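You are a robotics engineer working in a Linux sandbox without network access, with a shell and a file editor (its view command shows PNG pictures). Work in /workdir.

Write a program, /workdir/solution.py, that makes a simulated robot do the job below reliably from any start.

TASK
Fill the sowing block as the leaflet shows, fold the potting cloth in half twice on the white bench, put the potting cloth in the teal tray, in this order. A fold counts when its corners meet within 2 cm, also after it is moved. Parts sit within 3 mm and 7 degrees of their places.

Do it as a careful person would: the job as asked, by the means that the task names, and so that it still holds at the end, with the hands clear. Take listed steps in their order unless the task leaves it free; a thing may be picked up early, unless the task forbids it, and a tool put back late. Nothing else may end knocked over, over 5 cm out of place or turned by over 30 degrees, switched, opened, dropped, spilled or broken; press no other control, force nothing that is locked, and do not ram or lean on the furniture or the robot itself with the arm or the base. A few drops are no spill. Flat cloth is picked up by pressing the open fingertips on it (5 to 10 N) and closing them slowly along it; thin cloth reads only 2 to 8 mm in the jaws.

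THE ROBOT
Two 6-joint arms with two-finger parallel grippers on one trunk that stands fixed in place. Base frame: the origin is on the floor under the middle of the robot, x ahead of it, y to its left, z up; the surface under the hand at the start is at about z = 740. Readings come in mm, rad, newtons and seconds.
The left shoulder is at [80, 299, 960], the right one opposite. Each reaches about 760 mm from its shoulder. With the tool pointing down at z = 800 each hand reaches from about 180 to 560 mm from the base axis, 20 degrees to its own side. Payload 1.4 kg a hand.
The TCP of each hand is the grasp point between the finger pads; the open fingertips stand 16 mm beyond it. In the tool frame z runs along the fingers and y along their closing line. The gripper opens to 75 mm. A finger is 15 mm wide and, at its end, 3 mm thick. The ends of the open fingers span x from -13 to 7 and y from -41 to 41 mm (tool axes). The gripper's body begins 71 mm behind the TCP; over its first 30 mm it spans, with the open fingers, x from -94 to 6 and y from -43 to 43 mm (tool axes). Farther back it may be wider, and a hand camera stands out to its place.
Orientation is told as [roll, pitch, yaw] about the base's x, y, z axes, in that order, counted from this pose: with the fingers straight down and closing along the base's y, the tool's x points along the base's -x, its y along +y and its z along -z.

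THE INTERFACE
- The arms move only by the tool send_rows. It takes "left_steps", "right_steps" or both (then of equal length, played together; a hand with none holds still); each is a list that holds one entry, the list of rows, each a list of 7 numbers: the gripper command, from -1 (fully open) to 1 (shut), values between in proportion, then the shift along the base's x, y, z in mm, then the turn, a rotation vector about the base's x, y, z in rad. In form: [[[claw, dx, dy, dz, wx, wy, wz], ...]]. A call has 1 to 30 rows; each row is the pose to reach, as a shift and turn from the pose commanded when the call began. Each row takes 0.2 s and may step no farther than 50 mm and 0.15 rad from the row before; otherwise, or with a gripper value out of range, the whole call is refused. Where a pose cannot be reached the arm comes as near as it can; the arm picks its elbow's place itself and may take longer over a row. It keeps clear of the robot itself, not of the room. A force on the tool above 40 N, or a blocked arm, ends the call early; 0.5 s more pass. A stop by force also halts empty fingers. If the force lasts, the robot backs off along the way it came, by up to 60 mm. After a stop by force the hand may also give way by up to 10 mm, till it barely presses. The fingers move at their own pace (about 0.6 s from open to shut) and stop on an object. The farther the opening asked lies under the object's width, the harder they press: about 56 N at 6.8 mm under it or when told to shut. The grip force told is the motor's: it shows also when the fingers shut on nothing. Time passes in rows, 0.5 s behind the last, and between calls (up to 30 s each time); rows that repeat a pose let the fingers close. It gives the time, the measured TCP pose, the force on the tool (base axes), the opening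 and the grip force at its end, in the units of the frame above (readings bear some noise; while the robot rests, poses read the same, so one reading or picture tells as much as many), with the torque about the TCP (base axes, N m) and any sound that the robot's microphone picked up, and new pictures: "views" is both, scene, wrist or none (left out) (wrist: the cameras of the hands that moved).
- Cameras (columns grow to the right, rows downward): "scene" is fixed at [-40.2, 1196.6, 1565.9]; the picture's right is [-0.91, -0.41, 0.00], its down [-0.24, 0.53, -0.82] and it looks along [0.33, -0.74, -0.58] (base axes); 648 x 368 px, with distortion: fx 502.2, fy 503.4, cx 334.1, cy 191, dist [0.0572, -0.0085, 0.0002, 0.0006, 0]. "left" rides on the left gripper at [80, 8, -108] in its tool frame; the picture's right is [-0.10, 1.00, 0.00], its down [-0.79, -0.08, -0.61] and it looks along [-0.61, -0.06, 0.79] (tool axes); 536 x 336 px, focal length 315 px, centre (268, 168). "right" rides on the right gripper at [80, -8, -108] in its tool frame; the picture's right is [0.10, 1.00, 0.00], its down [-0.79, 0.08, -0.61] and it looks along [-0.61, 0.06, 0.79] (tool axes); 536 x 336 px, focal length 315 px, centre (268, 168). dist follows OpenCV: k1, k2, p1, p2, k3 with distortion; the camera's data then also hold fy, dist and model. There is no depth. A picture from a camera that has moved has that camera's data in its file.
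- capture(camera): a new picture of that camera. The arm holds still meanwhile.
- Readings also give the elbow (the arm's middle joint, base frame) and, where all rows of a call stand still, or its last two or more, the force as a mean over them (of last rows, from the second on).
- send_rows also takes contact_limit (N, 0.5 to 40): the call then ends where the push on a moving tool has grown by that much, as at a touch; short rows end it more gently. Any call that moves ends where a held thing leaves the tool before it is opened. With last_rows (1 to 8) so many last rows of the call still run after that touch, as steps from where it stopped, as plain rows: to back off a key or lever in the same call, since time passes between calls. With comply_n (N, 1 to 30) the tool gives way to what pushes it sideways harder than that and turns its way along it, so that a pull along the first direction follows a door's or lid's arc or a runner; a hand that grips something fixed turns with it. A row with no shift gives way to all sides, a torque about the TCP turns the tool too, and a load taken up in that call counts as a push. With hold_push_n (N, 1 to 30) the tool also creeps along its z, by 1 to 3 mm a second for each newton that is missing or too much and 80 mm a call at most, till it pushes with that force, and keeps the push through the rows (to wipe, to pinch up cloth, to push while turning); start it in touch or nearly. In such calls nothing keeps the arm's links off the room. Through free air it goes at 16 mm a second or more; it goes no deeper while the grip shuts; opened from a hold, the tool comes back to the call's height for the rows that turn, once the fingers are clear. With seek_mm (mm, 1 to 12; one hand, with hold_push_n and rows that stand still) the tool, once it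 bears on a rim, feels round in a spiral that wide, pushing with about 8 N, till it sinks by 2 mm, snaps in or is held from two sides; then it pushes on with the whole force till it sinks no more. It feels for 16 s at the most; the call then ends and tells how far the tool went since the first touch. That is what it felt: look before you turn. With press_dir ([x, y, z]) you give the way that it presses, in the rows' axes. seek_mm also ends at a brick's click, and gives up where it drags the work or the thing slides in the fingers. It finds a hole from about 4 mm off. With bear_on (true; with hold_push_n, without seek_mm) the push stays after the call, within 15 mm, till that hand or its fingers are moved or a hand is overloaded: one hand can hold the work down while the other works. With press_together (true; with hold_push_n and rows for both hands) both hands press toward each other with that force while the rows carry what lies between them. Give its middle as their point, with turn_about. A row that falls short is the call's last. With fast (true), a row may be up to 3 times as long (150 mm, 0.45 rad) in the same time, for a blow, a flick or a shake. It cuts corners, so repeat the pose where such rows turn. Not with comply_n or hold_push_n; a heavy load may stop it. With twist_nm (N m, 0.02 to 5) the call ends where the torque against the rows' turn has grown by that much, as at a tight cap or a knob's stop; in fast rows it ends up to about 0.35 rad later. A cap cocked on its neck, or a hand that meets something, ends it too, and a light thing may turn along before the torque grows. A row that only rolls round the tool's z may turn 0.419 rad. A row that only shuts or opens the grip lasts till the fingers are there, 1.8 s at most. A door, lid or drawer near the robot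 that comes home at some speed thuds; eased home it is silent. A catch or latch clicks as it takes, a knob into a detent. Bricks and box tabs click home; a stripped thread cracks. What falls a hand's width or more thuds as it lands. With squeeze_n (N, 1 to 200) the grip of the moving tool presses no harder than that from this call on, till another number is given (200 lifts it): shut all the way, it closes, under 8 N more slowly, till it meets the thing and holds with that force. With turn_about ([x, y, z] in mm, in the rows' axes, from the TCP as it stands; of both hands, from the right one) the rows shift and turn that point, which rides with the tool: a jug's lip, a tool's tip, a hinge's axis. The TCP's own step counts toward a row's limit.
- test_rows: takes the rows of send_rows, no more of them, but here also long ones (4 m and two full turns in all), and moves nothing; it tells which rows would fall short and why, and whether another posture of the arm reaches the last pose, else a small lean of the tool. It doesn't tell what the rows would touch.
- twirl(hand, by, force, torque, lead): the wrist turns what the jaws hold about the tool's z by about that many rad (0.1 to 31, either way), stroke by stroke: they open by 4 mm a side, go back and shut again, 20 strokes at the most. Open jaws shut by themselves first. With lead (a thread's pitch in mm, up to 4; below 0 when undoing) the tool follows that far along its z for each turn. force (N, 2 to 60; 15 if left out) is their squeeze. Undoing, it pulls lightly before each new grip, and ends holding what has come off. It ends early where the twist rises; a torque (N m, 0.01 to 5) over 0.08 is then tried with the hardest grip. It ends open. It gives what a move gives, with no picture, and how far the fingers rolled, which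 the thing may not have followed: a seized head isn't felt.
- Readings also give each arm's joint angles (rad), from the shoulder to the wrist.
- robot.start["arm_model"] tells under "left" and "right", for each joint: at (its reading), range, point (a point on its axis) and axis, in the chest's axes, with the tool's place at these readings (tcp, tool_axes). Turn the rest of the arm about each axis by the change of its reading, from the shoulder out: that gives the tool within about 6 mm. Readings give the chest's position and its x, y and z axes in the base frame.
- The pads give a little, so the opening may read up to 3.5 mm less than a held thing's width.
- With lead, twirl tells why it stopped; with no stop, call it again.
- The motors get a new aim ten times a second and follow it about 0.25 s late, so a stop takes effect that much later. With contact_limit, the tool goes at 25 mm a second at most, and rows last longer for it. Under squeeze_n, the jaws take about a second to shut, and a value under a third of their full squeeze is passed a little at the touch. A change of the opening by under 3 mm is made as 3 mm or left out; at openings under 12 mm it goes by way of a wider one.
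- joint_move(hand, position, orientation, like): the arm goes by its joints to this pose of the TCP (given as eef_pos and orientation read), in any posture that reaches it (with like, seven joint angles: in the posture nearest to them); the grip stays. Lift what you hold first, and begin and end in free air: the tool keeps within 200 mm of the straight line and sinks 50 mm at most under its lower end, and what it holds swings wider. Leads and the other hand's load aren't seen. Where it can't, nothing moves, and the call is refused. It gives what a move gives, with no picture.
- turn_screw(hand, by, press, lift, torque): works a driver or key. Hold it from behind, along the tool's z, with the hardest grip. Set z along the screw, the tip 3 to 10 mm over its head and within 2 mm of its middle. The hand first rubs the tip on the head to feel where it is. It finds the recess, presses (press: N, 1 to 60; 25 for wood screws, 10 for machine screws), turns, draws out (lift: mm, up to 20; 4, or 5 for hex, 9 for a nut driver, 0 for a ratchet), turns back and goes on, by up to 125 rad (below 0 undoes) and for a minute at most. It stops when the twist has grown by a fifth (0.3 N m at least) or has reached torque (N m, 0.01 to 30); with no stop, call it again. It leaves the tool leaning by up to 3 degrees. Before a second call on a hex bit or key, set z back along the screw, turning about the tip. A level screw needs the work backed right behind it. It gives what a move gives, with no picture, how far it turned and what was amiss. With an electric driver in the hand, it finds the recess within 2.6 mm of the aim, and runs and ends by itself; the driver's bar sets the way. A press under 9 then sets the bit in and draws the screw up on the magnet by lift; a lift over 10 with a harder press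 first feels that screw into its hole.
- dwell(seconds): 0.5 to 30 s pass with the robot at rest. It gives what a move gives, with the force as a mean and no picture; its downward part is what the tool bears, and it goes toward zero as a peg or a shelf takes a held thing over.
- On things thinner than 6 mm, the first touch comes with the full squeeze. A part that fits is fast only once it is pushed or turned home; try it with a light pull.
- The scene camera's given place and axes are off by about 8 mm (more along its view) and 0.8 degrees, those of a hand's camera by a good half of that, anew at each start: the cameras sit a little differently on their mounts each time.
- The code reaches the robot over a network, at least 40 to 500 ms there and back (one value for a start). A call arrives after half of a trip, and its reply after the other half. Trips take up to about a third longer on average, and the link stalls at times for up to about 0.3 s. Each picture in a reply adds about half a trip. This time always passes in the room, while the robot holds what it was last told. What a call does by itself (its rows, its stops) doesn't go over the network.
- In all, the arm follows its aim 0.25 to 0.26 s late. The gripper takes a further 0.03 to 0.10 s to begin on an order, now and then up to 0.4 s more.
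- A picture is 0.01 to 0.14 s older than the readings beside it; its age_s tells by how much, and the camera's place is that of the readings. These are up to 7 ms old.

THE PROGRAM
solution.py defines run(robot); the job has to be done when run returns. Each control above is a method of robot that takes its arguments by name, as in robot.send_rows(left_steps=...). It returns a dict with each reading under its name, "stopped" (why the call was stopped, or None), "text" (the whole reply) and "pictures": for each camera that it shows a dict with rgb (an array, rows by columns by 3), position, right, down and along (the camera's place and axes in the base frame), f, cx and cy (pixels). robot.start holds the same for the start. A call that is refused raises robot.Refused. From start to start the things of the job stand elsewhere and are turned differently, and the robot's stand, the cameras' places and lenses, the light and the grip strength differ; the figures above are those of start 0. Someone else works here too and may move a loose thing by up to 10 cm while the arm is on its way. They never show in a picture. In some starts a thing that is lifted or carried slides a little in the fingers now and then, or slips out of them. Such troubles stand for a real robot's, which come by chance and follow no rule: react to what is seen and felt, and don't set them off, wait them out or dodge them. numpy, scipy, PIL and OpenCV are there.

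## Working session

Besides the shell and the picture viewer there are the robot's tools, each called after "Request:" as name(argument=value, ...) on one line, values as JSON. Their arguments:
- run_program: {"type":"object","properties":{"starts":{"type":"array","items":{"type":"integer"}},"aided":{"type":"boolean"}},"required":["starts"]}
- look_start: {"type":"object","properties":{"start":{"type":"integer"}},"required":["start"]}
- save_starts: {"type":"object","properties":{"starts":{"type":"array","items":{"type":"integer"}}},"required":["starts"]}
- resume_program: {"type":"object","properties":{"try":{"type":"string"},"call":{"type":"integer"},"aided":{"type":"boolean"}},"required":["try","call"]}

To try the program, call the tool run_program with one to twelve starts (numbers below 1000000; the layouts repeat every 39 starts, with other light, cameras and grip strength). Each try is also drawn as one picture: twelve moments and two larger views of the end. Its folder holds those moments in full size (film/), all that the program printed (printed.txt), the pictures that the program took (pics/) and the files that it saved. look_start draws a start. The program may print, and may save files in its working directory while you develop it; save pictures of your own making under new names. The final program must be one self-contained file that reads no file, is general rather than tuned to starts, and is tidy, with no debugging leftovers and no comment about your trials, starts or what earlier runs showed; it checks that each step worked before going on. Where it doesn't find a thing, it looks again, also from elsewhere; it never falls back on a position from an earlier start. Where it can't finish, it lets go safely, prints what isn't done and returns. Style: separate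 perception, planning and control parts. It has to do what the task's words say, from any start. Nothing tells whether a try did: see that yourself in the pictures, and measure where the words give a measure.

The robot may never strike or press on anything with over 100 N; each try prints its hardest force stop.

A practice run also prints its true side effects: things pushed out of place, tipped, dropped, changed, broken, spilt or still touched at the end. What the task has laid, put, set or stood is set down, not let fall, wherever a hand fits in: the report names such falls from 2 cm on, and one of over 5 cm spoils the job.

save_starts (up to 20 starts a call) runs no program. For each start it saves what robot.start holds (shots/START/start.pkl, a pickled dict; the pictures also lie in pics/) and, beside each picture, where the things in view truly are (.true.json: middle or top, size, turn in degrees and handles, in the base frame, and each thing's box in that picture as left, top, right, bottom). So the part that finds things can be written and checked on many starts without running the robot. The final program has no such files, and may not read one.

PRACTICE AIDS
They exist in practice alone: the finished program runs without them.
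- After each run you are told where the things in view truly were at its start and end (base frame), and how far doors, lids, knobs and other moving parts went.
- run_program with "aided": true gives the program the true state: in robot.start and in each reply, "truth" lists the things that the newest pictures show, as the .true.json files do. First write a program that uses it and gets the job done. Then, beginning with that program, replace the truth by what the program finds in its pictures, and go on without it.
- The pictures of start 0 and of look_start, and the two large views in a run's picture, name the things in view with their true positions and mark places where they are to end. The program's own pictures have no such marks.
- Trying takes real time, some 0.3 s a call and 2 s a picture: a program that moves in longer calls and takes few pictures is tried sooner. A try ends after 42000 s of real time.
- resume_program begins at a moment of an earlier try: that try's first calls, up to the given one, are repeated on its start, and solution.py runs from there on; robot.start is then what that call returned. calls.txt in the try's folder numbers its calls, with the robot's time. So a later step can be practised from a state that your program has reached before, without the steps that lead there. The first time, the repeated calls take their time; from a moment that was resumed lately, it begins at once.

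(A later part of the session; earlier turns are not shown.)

```bash
cd /workdir; wc -l src/*; cat src/78_fold.py
```

```text
   157 src/00_head.py
   158 src/10_things.py
    90 src/12_parts.py
   324 src/20_see.py
   114 src/25_seeparts.py
   100 src/28_seecloth.py
   135 src/40_plan.py
   167 src/44_grasps.py
   487 src/46_folds.py
   174 src/60_control.py
    82 src/64_press.py
   220 src/70_survey.py
   201 src/74_fill.py
    95 src/76_watch.py
   208 src/78_fold.py
    21 src/90_run.py
  2733 total


class Folding:
    """Folds the cloth twice and takes it to the tray."""

    HOLDING, STAGGER = 0.7, 15.0

    def __init__(self, workplace):
        self.workplace, self.body, self.watch = workplace, workplace.body, Watch(workplace)
        self.arms, self.rigs = self.body.arms, [arm.rig for arm in self.body.arms]
        self.cloth, self.holders, self.hauls = None, [], 0

    def find(self, outline=None, frame=None):
        """See where the cloth is now, which is expected in a new frame if one is given. A new shape may not have come about."""
        before = (self.cloth.outline, self.cloth.frame if outline or frame is None else frame)
        self.cloth = self.watch.find_cloth(*[(outline, frame)] * bool(outline), before)

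    def hover(self, courses, gaps):
        """Bring the hands above the cloth, one after the other, and down to the second pose of their courses."""
        for arm in self.arms:
            if len(courses) > 1 or arm not in courses:
                self.workplace.park(arm)
        for (arm, course), gap in zip(courses.items(), gaps):
            self.body.travel(arm, arm.rig.joints_for(course[0]), gap)
        if not self.body.follow_all({arm: course[1:2] for arm, course in courses.items()}, 20, rest=1):
            raise Setback("the hands do not get down to the cloth")
        if not self.watch.unmoved(courses, self.cloth):
            raise Setback("the cloth is not where it was")

    def carry(self, courses, step, **options):
        """Move the hands that have gripped the cloth, and check that they still have it."""
        self.holders = list(courses)
        done = self.body.follow_all(courses, step, **options)
        if min(arm.gap for arm in courses) < self.HOLDING:
            raise Setback("the cloth is not in the fingers")
        if not done and not self.body.follow_all({arm: course[-1:] for arm, course in courses.items()}, step / 2, **options):
            raise Setback("the hands are stopped on their way")

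    def let_go(self, gap=25.0):
        arms, self.holders = self.holders, []
        self.body.play({arm: arm.wanted[None] for arm in arms}, dict.fromkeys(arms, gap), rest=1, touching=True)
        self.body.follow_all({arm: leaving(arm.goal) for arm in arms}, 12)

    def back_off(self):
        """Lower and let go whatever the hands still have of the cloth, and raise them."""
        if self.holders:
            drop = min(apply(arm.goal, Hand.TIP * UP)[2] for arm in self.holders) - Tray.RIM - 5
            self.body.follow_all({arm: [shifted(arm.goal, -max(drop, 0) * UP)] for arm in self.holders}, 12, touching=True)
            self.let_go()
        self.body.follow_all({arm: [shifted(arm.goal, max(CARRY_HEIGHT + 15 - arm.goal[2, 3], 0) * UP)] for arm in self.arms}, 15)

    def persist(self, step, complaint):
        """Repeat a step, which is told the number of the attempt, till it tells that it is done."""
        for attempt in range(11):
            try:
                if step(attempt):
                    return
            except Setback as setback:
                say('SETBACK',setback); SHOT('setback')  # DEV
                self.back_off()
                self.find()
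        raise Failure(complaint)

    def check_corners(self):
        if self.cloth.stagger > self.STAGGER:
            raise Failure("the corners of the cloth do not meet")

    def slide(self, goal, leeway):
        """Take the cloth toward a place and yaw, as far as an arm can, and see where it has got to."""
        slide, strain = best_slide(self.watch.site, self.rigs, self.cloth, goal, leeway)
        say('slide',self.rigs.index(slide.rig),round(strain,1),np.round(goal/np.array([1,1,DEG])),np.round(np.delete(slide.values,[3,4])/[1,1,DEG,1,1,DEG,DEG,DEG]))  # DEV
        if strain > 2.5:
            raise Failure("no hand can shift the cloth")
        arm = self.arms[self.rigs.index(slide.rig)]
        ends = slide.tools(slide.values, np.array([0.0, 1.0]))
        tools = slide.tools(slide.values, np.linspace(0, 1, len(poses_between(*ends, 7, 0.06)) + 1))
        self.hover({arm: shifted(tools[0], np.outer([110, 45], UP))}, [Hand.OPEN])
        press = Press.onto(self.body, {arm: tools[0]}, 6)
        press.slide(arm, tools)
        press.ease()
        self.back_off()
        self.find(frame=slide.frames(slide.values, np.array([slide.FOLLOWED]))[0])
        SHOT('slid')  # DEV

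    def worth_sliding(self, strain, goal, leeway):
        """Whether the cloth should go to a better place, rather than be worked on with this strain."""
        off = goal - place_of(self.cloth.frame)
        return strain > 2.5 or (np.abs([*off[:2], wrap(off[2])]) > leeway).any()

    def drape(self, drape):
        def courses(stations):
            return dict(zip(self.arms, drape.tools(drape.values, stations)))

        self.hover(courses(drape.STATIONS[:2]), [drape.GAP] * 2)
        Press.onto(self.body, {arm: course[0] for arm, course in courses(drape.STATIONS[2:3]).items()}, drape.FORCE).pinch_up()
        lift = drape.between(2, (12,))
        self.carry(courses(lift[:1]), 8, touching=True, rest=1)
        self.carry(courses(np.r_[lift[1:], drape.between(3, (22,))]), 45)
        self.carry(courses(drape.between(4, (3, 3, 4, 12, 3))), 45)
        self.let_go()

    def fold_once(self):
        def step(attempt):
            drape = Drape(self.watch.site, self.rigs, self.cloth)
            strain = drape.plan()
            say('drape',round(strain,1),np.round(drape.values/np.r_[1,1,[DEG]*11]).astype(int).tolist())  # DEV
            if strain > 1 + min(0.2 * attempt, 1) or abs(place_of(self.cloth.frame)[2]) > 13 * DEG:
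                self.slide(np.array([max(self.watch.edge + 180, 460), -40, 0]), [15, 100, 8 * DEG])
            else:
                self.drape(drape)
                self.find(Cloth.STRIP, drape.strip)
                SHOT('fold')  # DEV
            return self.cloth.outline is Cloth.STRIP

        self.cloth = self.watch.survey()
        SHOT('start')  # DEV
        self.persist(step, "the open cloth does not get folded")
        self.check_corners()

    def flip(self, flip):
        def courses(first, last):
            return {arm: flip.tools(flip.values, hand)[first:last + 1] for hand, arm in enumerate(self.arms)}

        self.hover(courses(flip.ABOVE, flip.NEAR), [pinch.gap for pinch in flip.PINCHES])
        press = Press.onto(self.body, {arm: course[0] for arm, course in courses(flip.ON, flip.ON).items()}, flip.FORCE)
        SHOT('press')  # DEV
        press.pinch({arm: partial(flip.closing, hand) for hand, arm in enumerate(self.arms)})
        self.carry(courses(flip.RAISED, flip.RAISED), 20, touching=True, rest=1)
        SHOT('pinched')  # DEV
        self.carry(courses(flip.RISING, flip.HANGING), 20, rest=1)
        for station in (flip.OVER, flip.DOWN):
            self.carry(courses(station, station), 12, rest=1)
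            flip.plan_end(self.watch.far_end(flip.ends(flip.values)[1]))
            say('end',np.round(place_of(flip.far)/[1,1,DEG],1),np.round(flip.values[[10,11,12,19,20,21]]/DEG)); SHOT('in')  # DEV
        self.carry(courses(flip.DOWN, flip.LAID), 15, rest=1)
        SHOT('laid')  # DEV
        self.holders = []
        self.body.follow_all(courses(flip.OPENED, flip.OPENED), 6, dict.fromkeys(self.arms, flip.OPENING), touching=True, rest=1)
        self.body.follow_all(courses(flip.STROKED, flip.STROKED), 8, touching=True, rest=1)
        press = Press(self.body, {arm: course[0] for arm, course in courses(flip.PRESSED, flip.PRESSED).items()}, flip.FORCE)
        SHOT('under')  # DEV
        press.ease()
        self.body.follow_all(courses(flip.CLEAR, flip.CLEAR), 15)

    def fold_again(self):
        def step(attempt):
            flip = Flip(self.watch.site, self.rigs, self.cloth)
            strain = flip.plan() if abs(wrap(place_of(self.cloth.frame)[2] - goal[2])) < 20 * DEG else np.inf
            say('flip',round(strain,1),strain<99 and np.round(flip.values/np.r_[1,1,DEG,1,[DEG]*18]).astype(int).tolist())  # DEV
            if strain > 0.8 + 0.15 * attempt and self.worth_sliding(strain, goal, leeway):
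                self.slide(goal, leeway)
            else:
                self.flip(flip)
                self.find(Cloth.PACKET, flip.packet)
                SHOT('fold')  # DEV
            return self.cloth.outline is Cloth.PACKET

        goal, leeway = Flip(self.watch.site, self.rigs, self.cloth).best_place(), [12, 12, 5 * DEG]
        self.persist(step, "the cloth does not get folded a second time")
        self.check_corners()

    def haul(self, haul):
        arm, tools = self.workplace.right, haul.tools(haul.values)
        self.hover({arm: tools[:haul.ON]}, [haul.GAP])
        on, shut = tools[[haul.ON, haul.SHUT]]
        self.body.follow(arm, [shifted(on, 5 * UP)], 10, rest=1)
        self.body.settle(arm, shifted(on, 5 * UP), Hand.TIP * UP, 1.5, 2)
        self.body.follow(arm, [on], 5, touching=True)
        closing = nudged(on, np.outer(np.linspace(0.1, 1, 10), twist_between(on, shut)))
        SHOT('beak')  # DEV
        self.body.play({arm: arm.rig.joints_for(closing)}, {arm: 0.0}, rest=4, touching=True, squeeze_n=5)
        self.holders, self.hauls = [arm], self.hauls + 1
        if self.body.grip(arm, 0.0) < haul.THINNEST:
            raise Setback("the fold is not in the fingers")
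        SHOT('gripped')  # DEV
        self.carry({arm: tools[haul.RAISED:haul.OVER]}, 12)
        self.carry({arm: tools[haul.OVER:]}, 12)
        SHOT('in')  # DEV
        self.let_go(haul.OPENING)

    def pat(self):
        arm, pat = self.workplace.right, Pat(self.watch.site, self.rigs[1], self.cloth)
        if pat.plan() < 2:
            tools = pat.tools(pat.values)
            self.hover({arm: tools}, [pat.GAP])
            Press.onto(self.body, {arm: tools[-1]}, pat.FORCE).ease()
            self.back_off()
        SHOT('patted')  # DEV

    def put_away(self):
        def step(attempt):
            if self.watch.in_tray(self.cloth):
                self.pat()
                return True
            haul = Haul(self.watch.site, self.rigs[1], self.cloth, self.hauls)
            strain = haul.plan()
            say('haul',round(strain,1),np.round(haul.values/np.r_[1,1,DEG,1,[DEG]*5]).astype(int).tolist())  # DEV
            goal, leeway = Haul(self.watch.site, self.rigs[1], self.cloth).best_place(), [20, 20, 6 * DEG]
            if strain > 1 + min(0.25 * attempt, 1) and self.worth_sliding(strain, goal, leeway):
                self.slide(goal, leeway)
            else:
                self.haul(haul)
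                self.find(frame=haul.ends(haul.values)[1])
                SHOT('tray')  # DEV
            return False

        self.persist(step, "the cloth does not get into the tray")
        self.check_corners()
```

```bash
cd /workdir; cat src/46_folds.py src/64_press.py
```

```text
# ======================================================================================================
# Planning: work on the cloth
# ======================================================================================================

def border_of(low, high, count=7):
    """Points around a level rectangle."""
    points = grid_of(np.linspace(low[0], high[0], count), np.linspace(low[1], high[1], count), [0])
    return points[(np.isin(points[:, 0], (low[0], high[0]))) | np.isin(points[:, 1], (low[1], high[1]))]


class Site:
    """The bench's front edge and the things around the cloth: the filled block, the tray, the leaflet and what stands at the back."""

    def __init__(self, edge, block, tray):
        self.edge, self.tray = edge, tray
        foot = [max(block[0, 3] + 80, edge + 415), block[1, 3] - 325, BENCH]
        leaning = pose_of(foot, about(1, 20 * DEG)) @ pose_of([100, 400, 100])
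        self.boxes = {"block": (block, np.r_[Block.HALF, 72]), "tray": (tray, np.r_[Tray.OUTER.half, Tray.RIM - BENCH]),
                      "leaflet": (leaning, np.array([100, 400, 200])), "back": (pose_of([edge + 640, 0, BENCH]), np.array([100, 900, 150]))}

    def room(self, points, names=None):
        distances = [box_distance(apply(np.linalg.inv(pose), points), half)
                     for name, (pose, half) in self.boxes.items() if names is None or name in names]
        return np.minimum.reduce(distances)

    def hand_room(self, points):
        """A hand may also reach into the tray."""
        inside = (Tray.INNER - np.abs(apply(np.linalg.inv(self.tray), points)[..., :2])).min(-1)
        return np.minimum(self.room(points, ("block", "leaflet", "back")), np.maximum(self.room(points, ("tray",)), inside))

    def strains(self, rig, tools, gap):
        """How far tool poses go past the comfortable limits of an arm and its surroundings; 2 is too far."""
        kinematics, joints = rig.kinematics, rig.joints_for(tools, 1)
        miss = np.linalg.norm(rig.tool(joints)[..., :3, 3] - tools[..., :3, 3], axis=-1)
        past = np.maximum(kinematics.LIMITS[:, 0] + [0.05, 0.05, 0.2, 0.05, 0.05, 0.07] - joints, joints - kinematics.LIMITS[:, 1] + 0.06)
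        balls = Hand.balls(gap)
        balls = np.r_[balls[:-3:3], balls[-3:]]
        centres = apply(tools, balls[:, :3])
        room = np.minimum(self.hand_room(centres), np.where(balls[:, 2] < -10, centres[..., 2] - BENCH + 6, np.inf)) - balls[:, 3]
        others = np.stack([(miss - 4) / 3, (14 - body_clearance(kinematics, joints, Hand.OPEN)) / 4, (12 - room.min(-1)) / 4], -1)
        return np.maximum(np.concatenate([past / [0.02, 0.02, 0.08, 0.025, 0.02, 0.025], others], -1), 0), joints


def best_values(rate, seeds, steps):
    """Least squares over stacked trials; rate gives strains and dislikes. Returns values and their worst strain."""
    def misses(trials):
        return np.concatenate([part.reshape(len(trials), -1) for part in rate(trials)], 1)

    def slopes(values):
        table = misses(values + np.r_[np.zeros((1, len(steps))), np.diag(steps * 0.02)])
        return (table[1:] - table[0]).T / (steps * 0.02)

    fits = [least_squares(lambda values: misses(values[None])[0], seed, slopes, x_scale=steps, max_nfev=40, ftol=1e-3) for seed in seeds]
    values = min(fits, key=lambda fit: fit.cost).x
    return values, rate(values[None])[0].max()


def leaving(tool):
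    """The way out of the laid cloth: back along the fingers, then up."""
    back = tool @ pose_of([0, 0, -35])
    return np.stack([back, shifted(back, 85 * UP)], -3)


def finger_tools(frames, offsets, lean, tilt, facing):
    """Tool poses that close along the x of level frames, with one fingertip at their origin and the grasp point so far ahead of it.

    lean points the fingers along x, tilt points them along y times facing.
    """
    leaning = frames[..., :3, :3] @ about(1, -lean)
    tips = frames[..., :3, 3] + leaning[..., 0] * np.asarray(offsets)[..., None]
    return Hand.on_tips(tips, leaning @ about(2, facing * np.pi / 2) @ about(1, np.pi - tilt))


def stacked(parts):
    """The parts of a rating side by side, one row for each trial, counting only what is above zero."""
    return np.concatenate([np.maximum(part, 0).reshape(len(part), -1) for part in parts], 1)


class Pat:
    """A hand presses the packet's corners flat in the tray, since the pinch leaves the top one curled up.

    The values of a plan are the hand's yaw, tilt and lean.
    """

    GAP, FORCE, INSET = 6.0, 10.0, (11, 8)

    def __init__(self, site, rig, packet):
        border = apply(np.linalg.inv(packet.frame), packet.points)
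        self.site, self.rig, self.spot = site, rig, apply(packet.frame, [*(border[[4, 5], [0, 1]] - self.INSET), 9])

    def tools(self, values):
        """Above the spot, near it and on it."""
        axes = about(2, values[..., 0]) @ about(0, values[..., 2]) @ about(1, np.pi - values[..., 1])
        return Hand.on_tips(self.spot + np.outer([110, 45, 0], UP), np.repeat(axes[..., None, :, :], 3, -3))

    def plan(self):
        """Finds the most upright hand that the arm can bring there; gives its worst strain."""
        def rate(values):
            return stacked([self.site.strains(self.rig, self.tools(values), self.GAP)[0]]), (values - liked) / leeway

        liked, leeway = np.r_[heading(self.spot - self.rig.kinematics.base), 0, 0], np.array([60, 30, 25]) * DEG
        self.values, strain = best_values(rate, liked + leeway * np.array([[0, 0.7, 0], [1, 0.5, 0], [-1, 0.5, 0]]), leeway)
        return strain


class Drape:
    """The first fold: both hands pinch up a ridge across the cloth, lift it till the halves hang, and lay these down trailing.

    The ridge's frame has y along the ridge and x toward the trailing halves. The values of a plan are the place and
    yaw of that frame at the end and, for both hands, the tilt along the ridge at the pinch and afterwards, and the
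    lean toward the trailing cloth when lifted, at touchdown and at the end.
    """

    GAP, FORCE, OFFSETS = 46.0, 12.0, (126, -134)
    # Share of the way to the laying frame, x in it, height, step apart, share of the second tilt and of the three leans.
    STATIONS = np.array([[0, 0, 110, 40, 0, 0, 0, 0], [0, 0, 45, 0, 0, 0, 0, 0], [0, 0, 0, 0, 0, 0, 0, 0], [0, 0, 192, 0, 0.2, 1, 0, 0],
                         [1, 213, 192, 0, 1, 0, 1, 0], [1, 213, 157, 0, 1, 0, 1, 0], [1, 203, 127, 0, 1, 0, 0.9, 0.1],
                         [1, 153, 122, 0, 1, 0, 0.7, 0.3], [1, 20, 22, 0, 1, 0, 0, 1], [1, 0, 8, 0, 1, 0, 0, 1]])

    def __init__(self, site, rigs, cloth):
        self.site, self.rigs, self.ridge = site, rigs, place_of(cloth.frame @ Cloth.MIDDLE)

    def between(self, first, counts):
        """So many stations on each leg from the given station on."""
        legs = zip(self.STATIONS[first:], self.STATIONS[first + 1:], counts)
        return np.concatenate([np.linspace(start, end, count + 1)[1:] for start, end, count in legs])

    def frames(self, values, stations):
        share = stations[:, 0]
        end = values[..., None, :3] + about(2, values[..., 2])[..., None, :, 0] * (stations[:, 1] / np.maximum(share, 1e-9))[:, None]
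        frames = frame_at(self.ridge + (end - self.ridge) * share[:, None], self.ridge[2] + wrap(end[..., 2] - self.ridge[2]) * share)
        return shifted(frames, stations[:, 2:3] * UP)

    def tools(self, values, stations):
        frames, courses = self.frames(values, stations), []
        for hand, offset in enumerate(self.OFFSETS):
            tilts, leans = values[..., 3 + hand:7:2], values[..., 7 + hand::2]
            tilt = tilts[..., :1] + (tilts[..., 1:] - tilts[..., :1]) * stations[:, 4]
            spots = frames @ pose_of(np.outer(offset + np.sign(offset) * stations[:, 3], [0, 1, 0]))
            courses.append(finger_tools(spots, 0.0, leans @ stations[:, 5:8].T, tilt, -np.sign(offset)))
        return courses

    def strains(self, values):
        stations = np.r_[self.STATIONS[:1], self.between(0, (1, 1, 2, 5, 1, 1, 1, 2, 1))]
        parts, balls = [], []
        for rig, tools in zip(self.rigs, self.tools(values, stations)):
            strains, joints = self.site.strains(rig, np.concatenate([tools, leaving(tools[:, -1])], 1), self.GAP)
            parts.append(strains)
            balls.append(arm_balls(rig.kinematics, joints))
        frames, (length, width) = self.frames(values, stations), Cloth.OPEN.half
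        hanging = apply(frames[:, 4:10], grid_of([0], np.linspace(-width, width, 7), [14 - length]))
        swept = apply(frames[:, -1], border_of([-10, -width], [self.STATIONS[4, 1] + 15, width], 9))
        laid = apply(frames[:, -1], border_of([-10, -width], [length - 10, width], 2))
        return stacked([*parts, (18 - room_between(*balls)) / 4, (25 - self.site.room(hanging, ("block", "leaflet"))) / 10,
                        (6 - self.site.room(swept)) / 12, (self.site.edge + 4 - laid[..., 0]) / 8])

    def plan(self):
        """Finds the values nearest to the liked ones that the arms can carry out; gives their worst strain.

        The folded cloth should come to lie where there is room to turn it.
        """
        def rate(values):
            lack = np.linalg.norm(Cloth.STRIP.half) + 12 - self.site.room(values[:, 1:2] * [0, 1, 0] + [liked[0] + 100, -20, BENCH], ("block", "tray"))
            return self.strains(values), np.c_[(values - liked) / leeway, (values[:, 5:7] - values[:, 3:5]) / (3 * DEG), np.maximum(lack, 0) / 15]

        liked = np.r_[max(self.site.edge + 30, 320), -60, np.array([0, 12, 12, 12, 12, 0, 0, 0, 0, 20, 20]) * DEG]
        leeway = np.r_[20, 70, np.array([6, 6, 6, 8, 8, 10, 10, 10, 10, 8, 8]) * DEG]
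        self.values, strain = best_values(rate, liked + leeway * np.array([[0], [0.7], [-0.7]]), leeway)
        return strain

    @property
    def strip(self):
        """The frame of the folded cloth."""
        return frame_at(self.values, self.values[2]) @ pose_of([Cloth.STRIP.half[0] - 12, 0, 0])


@dataclass
class Pinch:
    """How a hand takes the strip's end. Its inner finger stands still on the cloth while the outer one closes on it.

    outer is where that finger starts, counted from the hem, and drop how much lower it runs; inset is counted from
    the strip's side, and slack is how far the hand then gives way toward the other.
    """

    facing: int
    gap: float
    outer: float
    drop: float
    inset: float
    slack: float
    tilt: float

    @property
    def inner(self):
        return self.outer + self.gap


class Flip:
    """The second fold: both hands take the strip's near end, draw it up and lay it over onto the far end.

    The left hand has the open corner, the right one grips beside the first fold. Their outer fingers start on the
    bench and push the hems ahead of them, so that both layers buckle into the jaws. This takes up a little more of the
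    upper layer, which would slip if the strip were dragged at once, so the end is first peeled up. After the laying
    the outer fingers stroke the pinched end out and press it down.

    The frames of the two ends lie at their open corners, with x away from the robot. The values of a plan are the
    near frame's place and yaw, the x in it where the end hangs, and for both hands the turn, lean and tilt at the
    pinch, in the hang and at the end.
    """

    PINCHES = (Pinch(-1, 47, -5.8, 1.3, 17, 0, 22 * DEG), Pinch(1, 44, -5, 0, 23, 6, 12 * DEG))
    FORCE, CREEP, OVERSHOOT, ASIDE, OPENING = 15.0, 4.0, 4.0, 0.5, 30.0
    ABOVE, NEAR, ON, SHUT, RAISED, RISING, HANGING, OVER, DOWN, LAID, OPENED, STROKED, PRESSED, CLEAR = range(14)

    def __init__(self, site, rigs, strip):
        self.site, self.rigs, self.far = site, rigs, None
        border = apply(np.linalg.inv(strip.frame), strip.points)
        self.near = strip.frame @ pose_of([border[4, 0], border[5, 1], 0], about(2, -90 * DEG))
        self.to_strip = np.linalg.inv(self.near) @ strip.frame
        sides = -self.PINCHES[0].inset, border[10, 0] - border[4, 0] + self.PINCHES[1].inset
        self.stations = [self.stations_of(*hand) for hand in zip(self.PINCHES, border[5, 1] - border[[5, 9], 1], sides)]

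    def stations_of(self, pinch, hem, y):
        """Rows of frame (near, hang, far), the inner fingertip's x, y and z in it, gap, stage and share of the stage's lean."""
        x, gap, inside, length = hem + pinch.inner, pinch.gap, y + pinch.slack, Cloth.STRIP.half[1]
        crease, radius, stroked = self.OVERSHOOT - length, length - 12 - x, self.OPENING + self.OVERSHOOT - 11 - hem
        return np.array([
            [0, x, y - 25 * pinch.facing, 110, gap, 0, 1], [0, x, y, 45, gap, 0, 1], [0, x, y, 2, gap, 0, 1], [0, x + self.CREEP, y, 2, 0, 0, 1],
            [0, x + 16, inside, 18, 0, 0.1, 1], [0, x + 48, inside, 60, 0, 0.3, 1], [1, 0, inside, 170 - x, 0, 1, 1],
            [2, crease + 0.25 * radius, inside, 0.97 * radius, 0, 1.35, 1], [2, crease + 0.8 * radius, inside, 0.58 * radius, 0, 1.7, 1],
            [2, self.OVERSHOOT - x, inside, 8, 0, 2, 1], [2, self.OVERSHOOT - x + 10, inside, 12, self.OPENING, 2, 0.2],
            *([2, stroked, inside, z, self.OPENING, 2, 0.2] for z in (12, 6, 90))])

    def ends(self, values):
        """The near frame and the far one. Till it is seen, the far end is expected where the hanging strip drags it."""
        near = frame_at(values, values[..., 2])
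        return near, near @ pose_of((values[..., 3:4] + 221) * [1, 0, 0]) if self.far is None else np.broadcast_to(self.far, near.shape)

    def tools(self, values, hand, stations=None):
        pinch, stations = self.PINCHES[hand], self.stations[hand] if stations is None else stations
        (near, far), (which, _, _, _, gap, stage, share) = self.ends(values), stations.T
        hang = near[..., None, :, :] @ pose_of((values[..., 3:4] * which)[..., None] * [1, 0, 0])
        frames = np.where(which[:, None, None] < 2, hang, (far @ pose_of([0, self.ASIDE, 0]))[..., None, :, :])
        weights = np.maximum(1 - np.abs(stage[:, None] - np.arange(3)), 0)
        turn, lean, tilt = np.moveaxis(weights @ values[..., 4 + 9 * hand:13 + 9 * hand].reshape(values.shape[:-1] + (3, 3)), -1, 0)
        lean = lean * share + weights[:, 0] * np.arctan(pinch.drop / np.maximum(gap, 12))
        return finger_tools(frames @ pose_of(stations[:, 1:4], about(2, turn)), -gap / 2, lean, tilt, pinch.facing)

    def closing(self, hand, gaps):
        """The planned tool poses on the cloth at these gaps."""
        start, end = self.stations[hand][[self.ON, self.SHUT]]
        return self.tools(self.values, hand, end + np.outer(np.asarray(gaps) / self.PINCHES[hand].gap, start - end))

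    def strains(self, values):
        tools = [self.tools(values, hand) for hand in (0, 1)]
        parts, joints = zip(*(self.site.strains(rig, course, self.OPENING) for rig, course in zip(self.rigs, tools)))
        arms = room_between(*(arm_balls(rig.kinematics, way) for rig, way in zip(self.rigs, joints)))
< truncated lines 260-316 >
...nd's
    yaw in the cloth's frame, and the hand's tilt at the start and at the end.
    """

    FOLLOWED = 0.85

    def __init__(self, site, rig, cloth):
        self.site, self.rig, self.place, self.half = site, rig, place_of(cloth.frame), cloth.outline.half
        folded = np.array([cloth.outline is not Cloth.OPEN, cloth.outline is Cloth.PACKET])
        self.low, self.high = 30 + 15 * folded - self.half, self.half - 30
        self.frail = cloth.outline is Cloth.STRIP
        self.border = border_of(-self.half, self.half, 9)
        self.needed = np.minimum(self.rooms(cloth.frame), [10, 0])
        self.patches = grid_of(np.arange(-5, 6, 2) / 6, np.arange(-11, 12, 2) / 12) * self.half @ [1, 1j]

    def frames(self, values, shares):
        turn = wrap(values[..., 2:3] - self.place[2])
        chord = ((values[..., :2] - values[..., 3:5]) @ [1, 1j])[..., None]
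        part = chord * np.exp(0.5j * turn * (shares - 1)) * shares * np.sinc(shares * turn / 2 / np.pi) / np.sinc(turn / 2 / np.pi)
        return frame_at(values[..., None, 3:5] + np.stack([part.real, part.imag], -1), self.place[2] + turn * shares)

    def tools(self, values, shares):
        hands = self.frames(values, shares) @ pose_of(values[..., None, 5:8] * [1, 1, 0], about(2, values[..., 7:8]))
        tilt = values[..., 8:9] + (values[..., 9:] - values[..., 8:9]) * shares
        return Hand.on_tips(hands[..., :3, 3], hands[..., :3, :3] @ about(1, np.pi - tilt))

    def rooms(self, frames):
        """How far the cloth's border is from the things around it and from the bench's edge."""
        border = apply(frames, self.border)
        return np.stack([self.site.room(border), border[..., 0] - self.site.edge], -1)

    def friction(self, values):
        """Each patch's share of the friction on the cloth, as a complex number in the cloth's frame."""
        turn = wrap(values[:, 2:3] - self.place[2])
        way = (values[:, :2] - values[:, 3:5]) @ [[1], [1j]] * np.exp(-1j * (self.place[2] + turn / 2)) / np.sinc(turn / 2 / np.pi)
        slips = way + 1j * turn * self.patches
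        return -slips / np.hypot(np.abs(slips), 10) / len(self.patches)

    def load(self, values):
        """The pull and the twist that the fingertips must give."""
        friction, levers = self.friction(values), self.patches - values[:, 5:7] @ [[1], [1j]]
        return -friction.sum(1), -(levers.conj() * friction).imag.sum(1)

    def buckling(self, values):
        """How much too hard a strip is twisted, and pushed together on its open and its folded side, in cuts each way from the spot."""
        friction, levers = self.friction(values)[:, None], self.patches - 1j * (values[:, 6:7] + [0, 50, 0, -50])[..., None]
        beyond = np.clip(6 * levers.imag / self.half[1] + 0.5, 0, 1) - [[0], [0], [1], [1]]
        push, bend = -2.5 * (beyond * friction.imag).sum(2), 3 / self.half[0] * (beyond * (levers.conj() * friction).imag).sum(2)
        return np.c_[((push - bend).max(1) - 0.6) / 0.25, ((push + bend).max(1) - 1.7) / 0.25, (np.abs(self.load(values)[1]) - 44) / 7]

    def strains(self, values, worst_buckling=np.inf):
        shares = np.linspace(0, 1, 6)
        tools = self.tools(values, shares)
        arm = self.site.strains(self.rig, np.concatenate([tools, shifted(tools[:, [0, -1]], 110 * UP)], 1), Hand.OPEN)[0]
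        tips = values[:, None, 5:7] + about(2, values[:, 7])[:, None, :2, 1] * [[39], [-39]]
        return stacked([arm, (self.low - tips) / 4, (tips - self.high) / 4, self.frail * np.minimum(self.buckling(values), worst_buckling),
                        (self.needed - self.rooms(self.frames(values, shares))) / [8, 25]])

    def dislikes(self, values):
        """The twist, how far the fingertips are from the cloth's leading side, and how far a strip must first go fold ahead."""
        (pull, twist), before = self.load(values), (self.place[:2] - values[:, 3:5]) @ about(2, self.place[2])[:2, 0]
        behind = 0.8 * self.half.min() * np.abs(pull) - (values[:, 5:7] @ [1, -1j] * pull).real
        return np.c_[twist / 25, behind / 70, self.frail * np.maximum(before - 20, 0) / 12]

    def plan(self, goal, leeway, start_leeway):
        """The plan that comes nearest to the goal's place and yaw; gives its cost and its worst strain."""
        def rate(values):
            return self.strains(values), np.c_[(values[:, :5] - liked) / leeway, self.dislikes(values), values[:, 8:] / (35 * DEG)]

        liked, leeway = np.r_[goal, self.place[:2]], np.r_[leeway, start_leeway, start_leeway]
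        facing = heading((goal[:2] + self.place[:2]) / 2 - self.rig.kinematics.base[:2]) - self.place[2] - wrap(goal[2] - self.place[2]) / 2
        seeds = [np.r_[liked, 0, y, facing + swing, 0.2, 0.2] for y in self.half[1] * np.array([-0.4, 0.4]) for swing in (0, -0.8, 0.8)]
        self.values = best_values(rate, seeds, np.r_[leeway, 30, 30, 0.3, 0.2, 0.2])[0]
        return sum((part**2).sum() for part in rate(self.values[None])), self.strains(self.values[None], 2.4).max()


def best_slide(site, rigs, cloth, goal, leeway):
    """The better arm's next slide toward the goal, and its worst strain.

    Where the way is tight, the cloth is only taken roughly there, or first to a place from which that can be done.
    """
    def best(aim, leeway, start_leeway=0.1):
        slides = [Slide(site, rig, cloth) for rig in rigs]
        ratings = [slide.plan(aim, leeway, start_leeway) for slide in slides]
        return slides[ratings.index(min(ratings))], min(ratings)[1]

    rough = [40, 60, leeway[2]]
    for slack in (leeway, rough):
        slide, strain = best(goal, slack)
        if strain < 1.3:
            return slide, strain
    later, easier = best(goal, rough, 50)
    if easier < strain - 0.4 and np.linalg.norm(later.values[3:5] - later.place[:2]) > 12:
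        return min((slide, strain), best(np.r_[later.values[3:5], later.place[2]], leeway), key=lambda pair: pair[1])
    return slide, strain


class Haul:
    """A hand grips the packet across its last fold, raises that edge and trails the rest over the tray's rim.

    The upper finger comes down on the front of the round fold, since behind its crest it would roll up the top layer.
    A fold that slopes like a ramp escapes this grip, so with each miss that finger starts farther back.
    The values of a plan are the packet's place and yaw at the start, how far aside and how turned it ends in the
    tray, and the hand's tilt along the fold and its lean toward the trailing cloth, each at the grip and at the end.
    """

    GAP, OPENING, LEAN, THINNEST = 42.0, 22.0, 40 * DEG, 1.0
    ABOVE, NEAR, ON, SHUT, RAISED, OVER, ACROSS, DOWN, LAID = range(9)
    # Frame (the fold at the start, the packet at the end), the lower fingertip's x and z in it, gap and share of the second angles.
    STATIONS = np.array([[0, -45, 110, GAP, 0], [0, -40, 35, GAP, 0], [0, -26.5, -1, GAP, 0], [0, 11, -1, 0, 0], [0, -9, 65, 0, 0.1],
                         [1, 76, 65, 0, 0.5], [1, -30, 65, 0, 0.9], [1, -68, 30, 0, 1], [1, -72, 12, 0, 1]])

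    def __init__(self, site, rig, packet, misses=0):
        self.site, self.rig, self.start = site, rig, place_of(packet.frame)
        self.fold = pose_of([apply(np.linalg.inv(packet.frame), packet.points[12])[0], 0, 0])
        self.stations = self.STATIONS.copy()
        self.stations[[self.ON, self.SHUT], 1] += np.minimum(misses * np.array([7, 2.5]), [28, 5])
        self.stations[self.SHUT, 2] -= 2 * min(misses, 1)
        self.middle = frame_at(site.tray[:2, 3], (heading(site.tray[:3, 0]) - np.pi / 4) % (np.pi / 2) + np.pi / 4)

    def ends(self, values):
        """The packet's frames at the start and in the tray."""
        return frame_at(values, values[..., 2]), self.middle @ pose_of(values[..., 3:4] * [0, 1, 0], about(2, values[..., 4]))

    def tools(self, values):
        (start, end), (which, x, z, gap, share) = self.ends(values), self.stations.T
        frames = np.where(which[:, None, None] < 1, (start @ self.fold)[..., None, :, :], end[..., None, :, :])
        tilt, lean = (values[..., k:k + 1] + (values[..., k + 1:k + 2] - values[..., k:k + 1]) * share for k in (5, 7))
        return finger_tools(frames @ pose_of(np.c_[x, 0 * x, z]), gap / 2, lean, tilt, -1)

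    def bends(self, values):
        """How far the packet turns on its way to the tray, how far that way runs across it, and its length."""
        start, end = self.ends(values)
        turn, way = wrap(values[:, 2] - heading(end[:, :3, 0])), (start @ self.fold)[:, :3, 3] - apply(end, [self.STATIONS[self.OVER, 1], 0, 0])
        return turn, wrap(heading(way) - values[:, 2] + turn / 2), np.linalg.norm(way, axis=1)

    def strains(self, values):
        tools, (turn, across, length) = self.tools(values), self.bends(values)
        carrying = np.concatenate([tools[:, self.SHUT:], leaving(tools[:, -1])], 1)
        corners = apply(np.linalg.inv(self.site.tray) @ self.ends(values)[1], border_of(-Cloth.PACKET.half, Cloth.PACKET.half, 2))
        return stacked([self.site.strains(self.rig, tools[:, :self.SHUT], self.GAP)[0],
                        self.site.strains(self.rig, carrying, self.OPENING)[0], (np.abs(corners[..., :2]) - Tray.INNER + 8) / 3,
                        (np.abs(turn) - 22 * DEG) / (8 * DEG), (np.abs(across) - 16 * DEG) / (8 * DEG), (length - 170) / 40])

    def solve(self, free, more):
        """Finds the free values nearest to the liked ones, heeding more strains; gives the worst strain."""
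        def rate(chosen):
            values = np.tile(liked, (len(chosen), 1))
            values[:, free] = chosen
            bends = np.transpose(self.bends(values)) - [0, 0, 90]
            dislikes = np.c_[(values - liked) / leeway, (values[:, 6] - values[:, 5]) / (15 * DEG), bends / [15 * DEG, 8 * DEG, 25]]
            return stacked([self.strains(values), *more(values)]), dislikes

        liked, leeway = np.r_[self.start, 0, 0, 0, 0, self.LEAN, 28 * DEG], np.r_[150, 500, 5, 6, np.array([6, 25, 25, 3, 10]) * DEG]
        seed = np.r_[place_of(self.middle @ pose_of([255, 0, 0])), liked[3:]]
        self.values = liked.copy()
        seeds = seed, seed + leeway * [0, 0, 0, 0, 0, 1, 1, 0, -1]
        self.values[free], strain = best_values(rate, [seed[free] for seed in seeds], np.r_[30, 30, 0.2, leeway[3:]][free])
        return strain

    def plan(self):
        """For the packet as it lies."""
        return self.solve(np.arange(3, 9), lambda values: [])

    def best_place(self):
        """The packet's place and yaw where the haul works best."""
        def more(values):
            border = apply(self.ends(values)[0], border_of(-Cloth.PACKET.half, Cloth.PACKET.half))
            return (30 - self.site.room(border)) / 12, (self.site.edge + 25 - border[..., 0]) / 10

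        self.solve(np.arange(9), more)
        return self.values[:3]


class Press:
    """Fingertips that bear on cloth with a set force, from tool poses on it."""

    NARROW, SQUEEZE, CREASING = 18.0, 7.0, (22.0, 38.0)

    def __init__(self, body, tools, force):
        self.body, self.force = body, force
        self.joints = {arm: arm.rig.joints_for(tool) for arm, tool in tools.items()}
        self.bear(force, rest=2)

    @classmethod
    def onto(cls, body, tools, force):
        """Come straight down to the tool poses first."""
        above = {arm: shifted(tool, 10 * UP) for arm, tool in tools.items()}
        body.follow_all({arm: [tool] for arm, tool in above.items()}, 10, rest=1)
        for arm, tool in above.items():
            body.settle(arm, tool, Hand.TIP * UP, 1.0, 4)
        body.follow_all({arm: [tool] for arm, tool in tools.items()}, 6, touching=True)
        return cls(body, tools, force)

    def bear(self, force, gaps=None, rest=0):
        ways = {arm: np.linspace(arm.wanted, joints + arm.bearing(joints, force), 6)[1:] for arm, joints in self.joints.items()}
        self.body.play(ways, gaps, rest, touching=True)

    def drag(self, arm, tools):
        way = arm.rig.joints_for(tools)
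        done = self.body.play({arm: way + arm.bearing(way, self.force)}, rest=2, touching=True)
        self.joints[arm] = way[-1] if done else arm.joints
        return done

    def slide(self, arm, tools):
        """Take the cloth along through closely spaced tool poses, and on by what the friction has held the soft arm back."""
        if self.drag(arm, tools):
            short = (apply(tools[-1], Hand.TIP * UP) - apply(arm.pose, Hand.TIP * UP)) * [1, 1, 0]
            say('  short',short)  # DEV
            self.drag(arm, shifted(tools[-1], np.outer([0.3, 0.6, 0.9], np.clip(short, -20, 20))))

    def close(self, courses, gaps):
        """Bring the fingers slowly to new gaps; courses give each arm's tool poses for a list of gaps.

        The cloth shifts in the fingers as it buckles, which may end a call; then they go on.
        """
        for _ in range(4):
            count = max(1, int(max(abs(arm.opening - gap) for arm, gap in gaps.items()) / 4))
            ways = {arm: arm.rig.joints_for(courses[arm](np.linspace(arm.opening, gap, count + 1)[1:])) for arm, gap in gaps.items()}
            done = self.body.play({arm: way + arm.bearing(way, self.force) for arm, way in ways.items()}, gaps, 3, True, squeeze_n=200)
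            self.joints.update({arm: arm.rig.joints_for(courses[arm]([gap if done else arm.gap]))[0] for arm, gap in gaps.items()})
            if done:
                break
            self.bear(self.force, {arm: arm.gap for arm in gaps}, rest=1)

    def pinch_up(self):
        """Push up a ridge between the fingers, stop pressing and shut them gently.

        Cloth that is still pinned under a fingertip would jump out of the shutting jaws and throw up a wrinkle.
        """
        standing = {arm: lambda gaps, tool=arm.rig.tool(joints): np.tile(tool, (len(gaps), 1, 1)) for arm, joints in self.joints.items()}
        self.close(standing, dict.fromkeys(self.joints, self.NARROW))
        self.ease()
        for _ in range(3):
            if self.body.play({arm: arm.wanted[None] for arm in self.joints}, dict.fromkeys(self.joints, 0.0), 3, True, squeeze_n=self.SQUEEZE):
                break
        say('  pinch',[a.gap for a in self.joints])  # DEV

    def pinch(self, courses):
        """Shut the fingers on the cloth's hems and stop pressing.

        A hem may catch high on a finger and jam crosswise; once it is creased and let go, it drops.
        """
        for gap in (*self.CREASING, 0.0):
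            self.close(courses, dict.fromkeys(courses, gap))
        say('  pinch',[a.gap for a in courses])  # DEV
        self.ease()

    def ease(self):
        """Stop pressing, and stay over the spot where friction has held the fingertips."""
        for arm, joints in self.joints.items():
            tool = arm.rig.tool(joints)
            self.joints[arm] = arm.rig.joints_for(shifted(tool, (apply(arm.pose, Hand.TIP * UP) - apply(tool, Hand.TIP * UP)) * [1, 1, 0]))
        self.bear(0.0)
```

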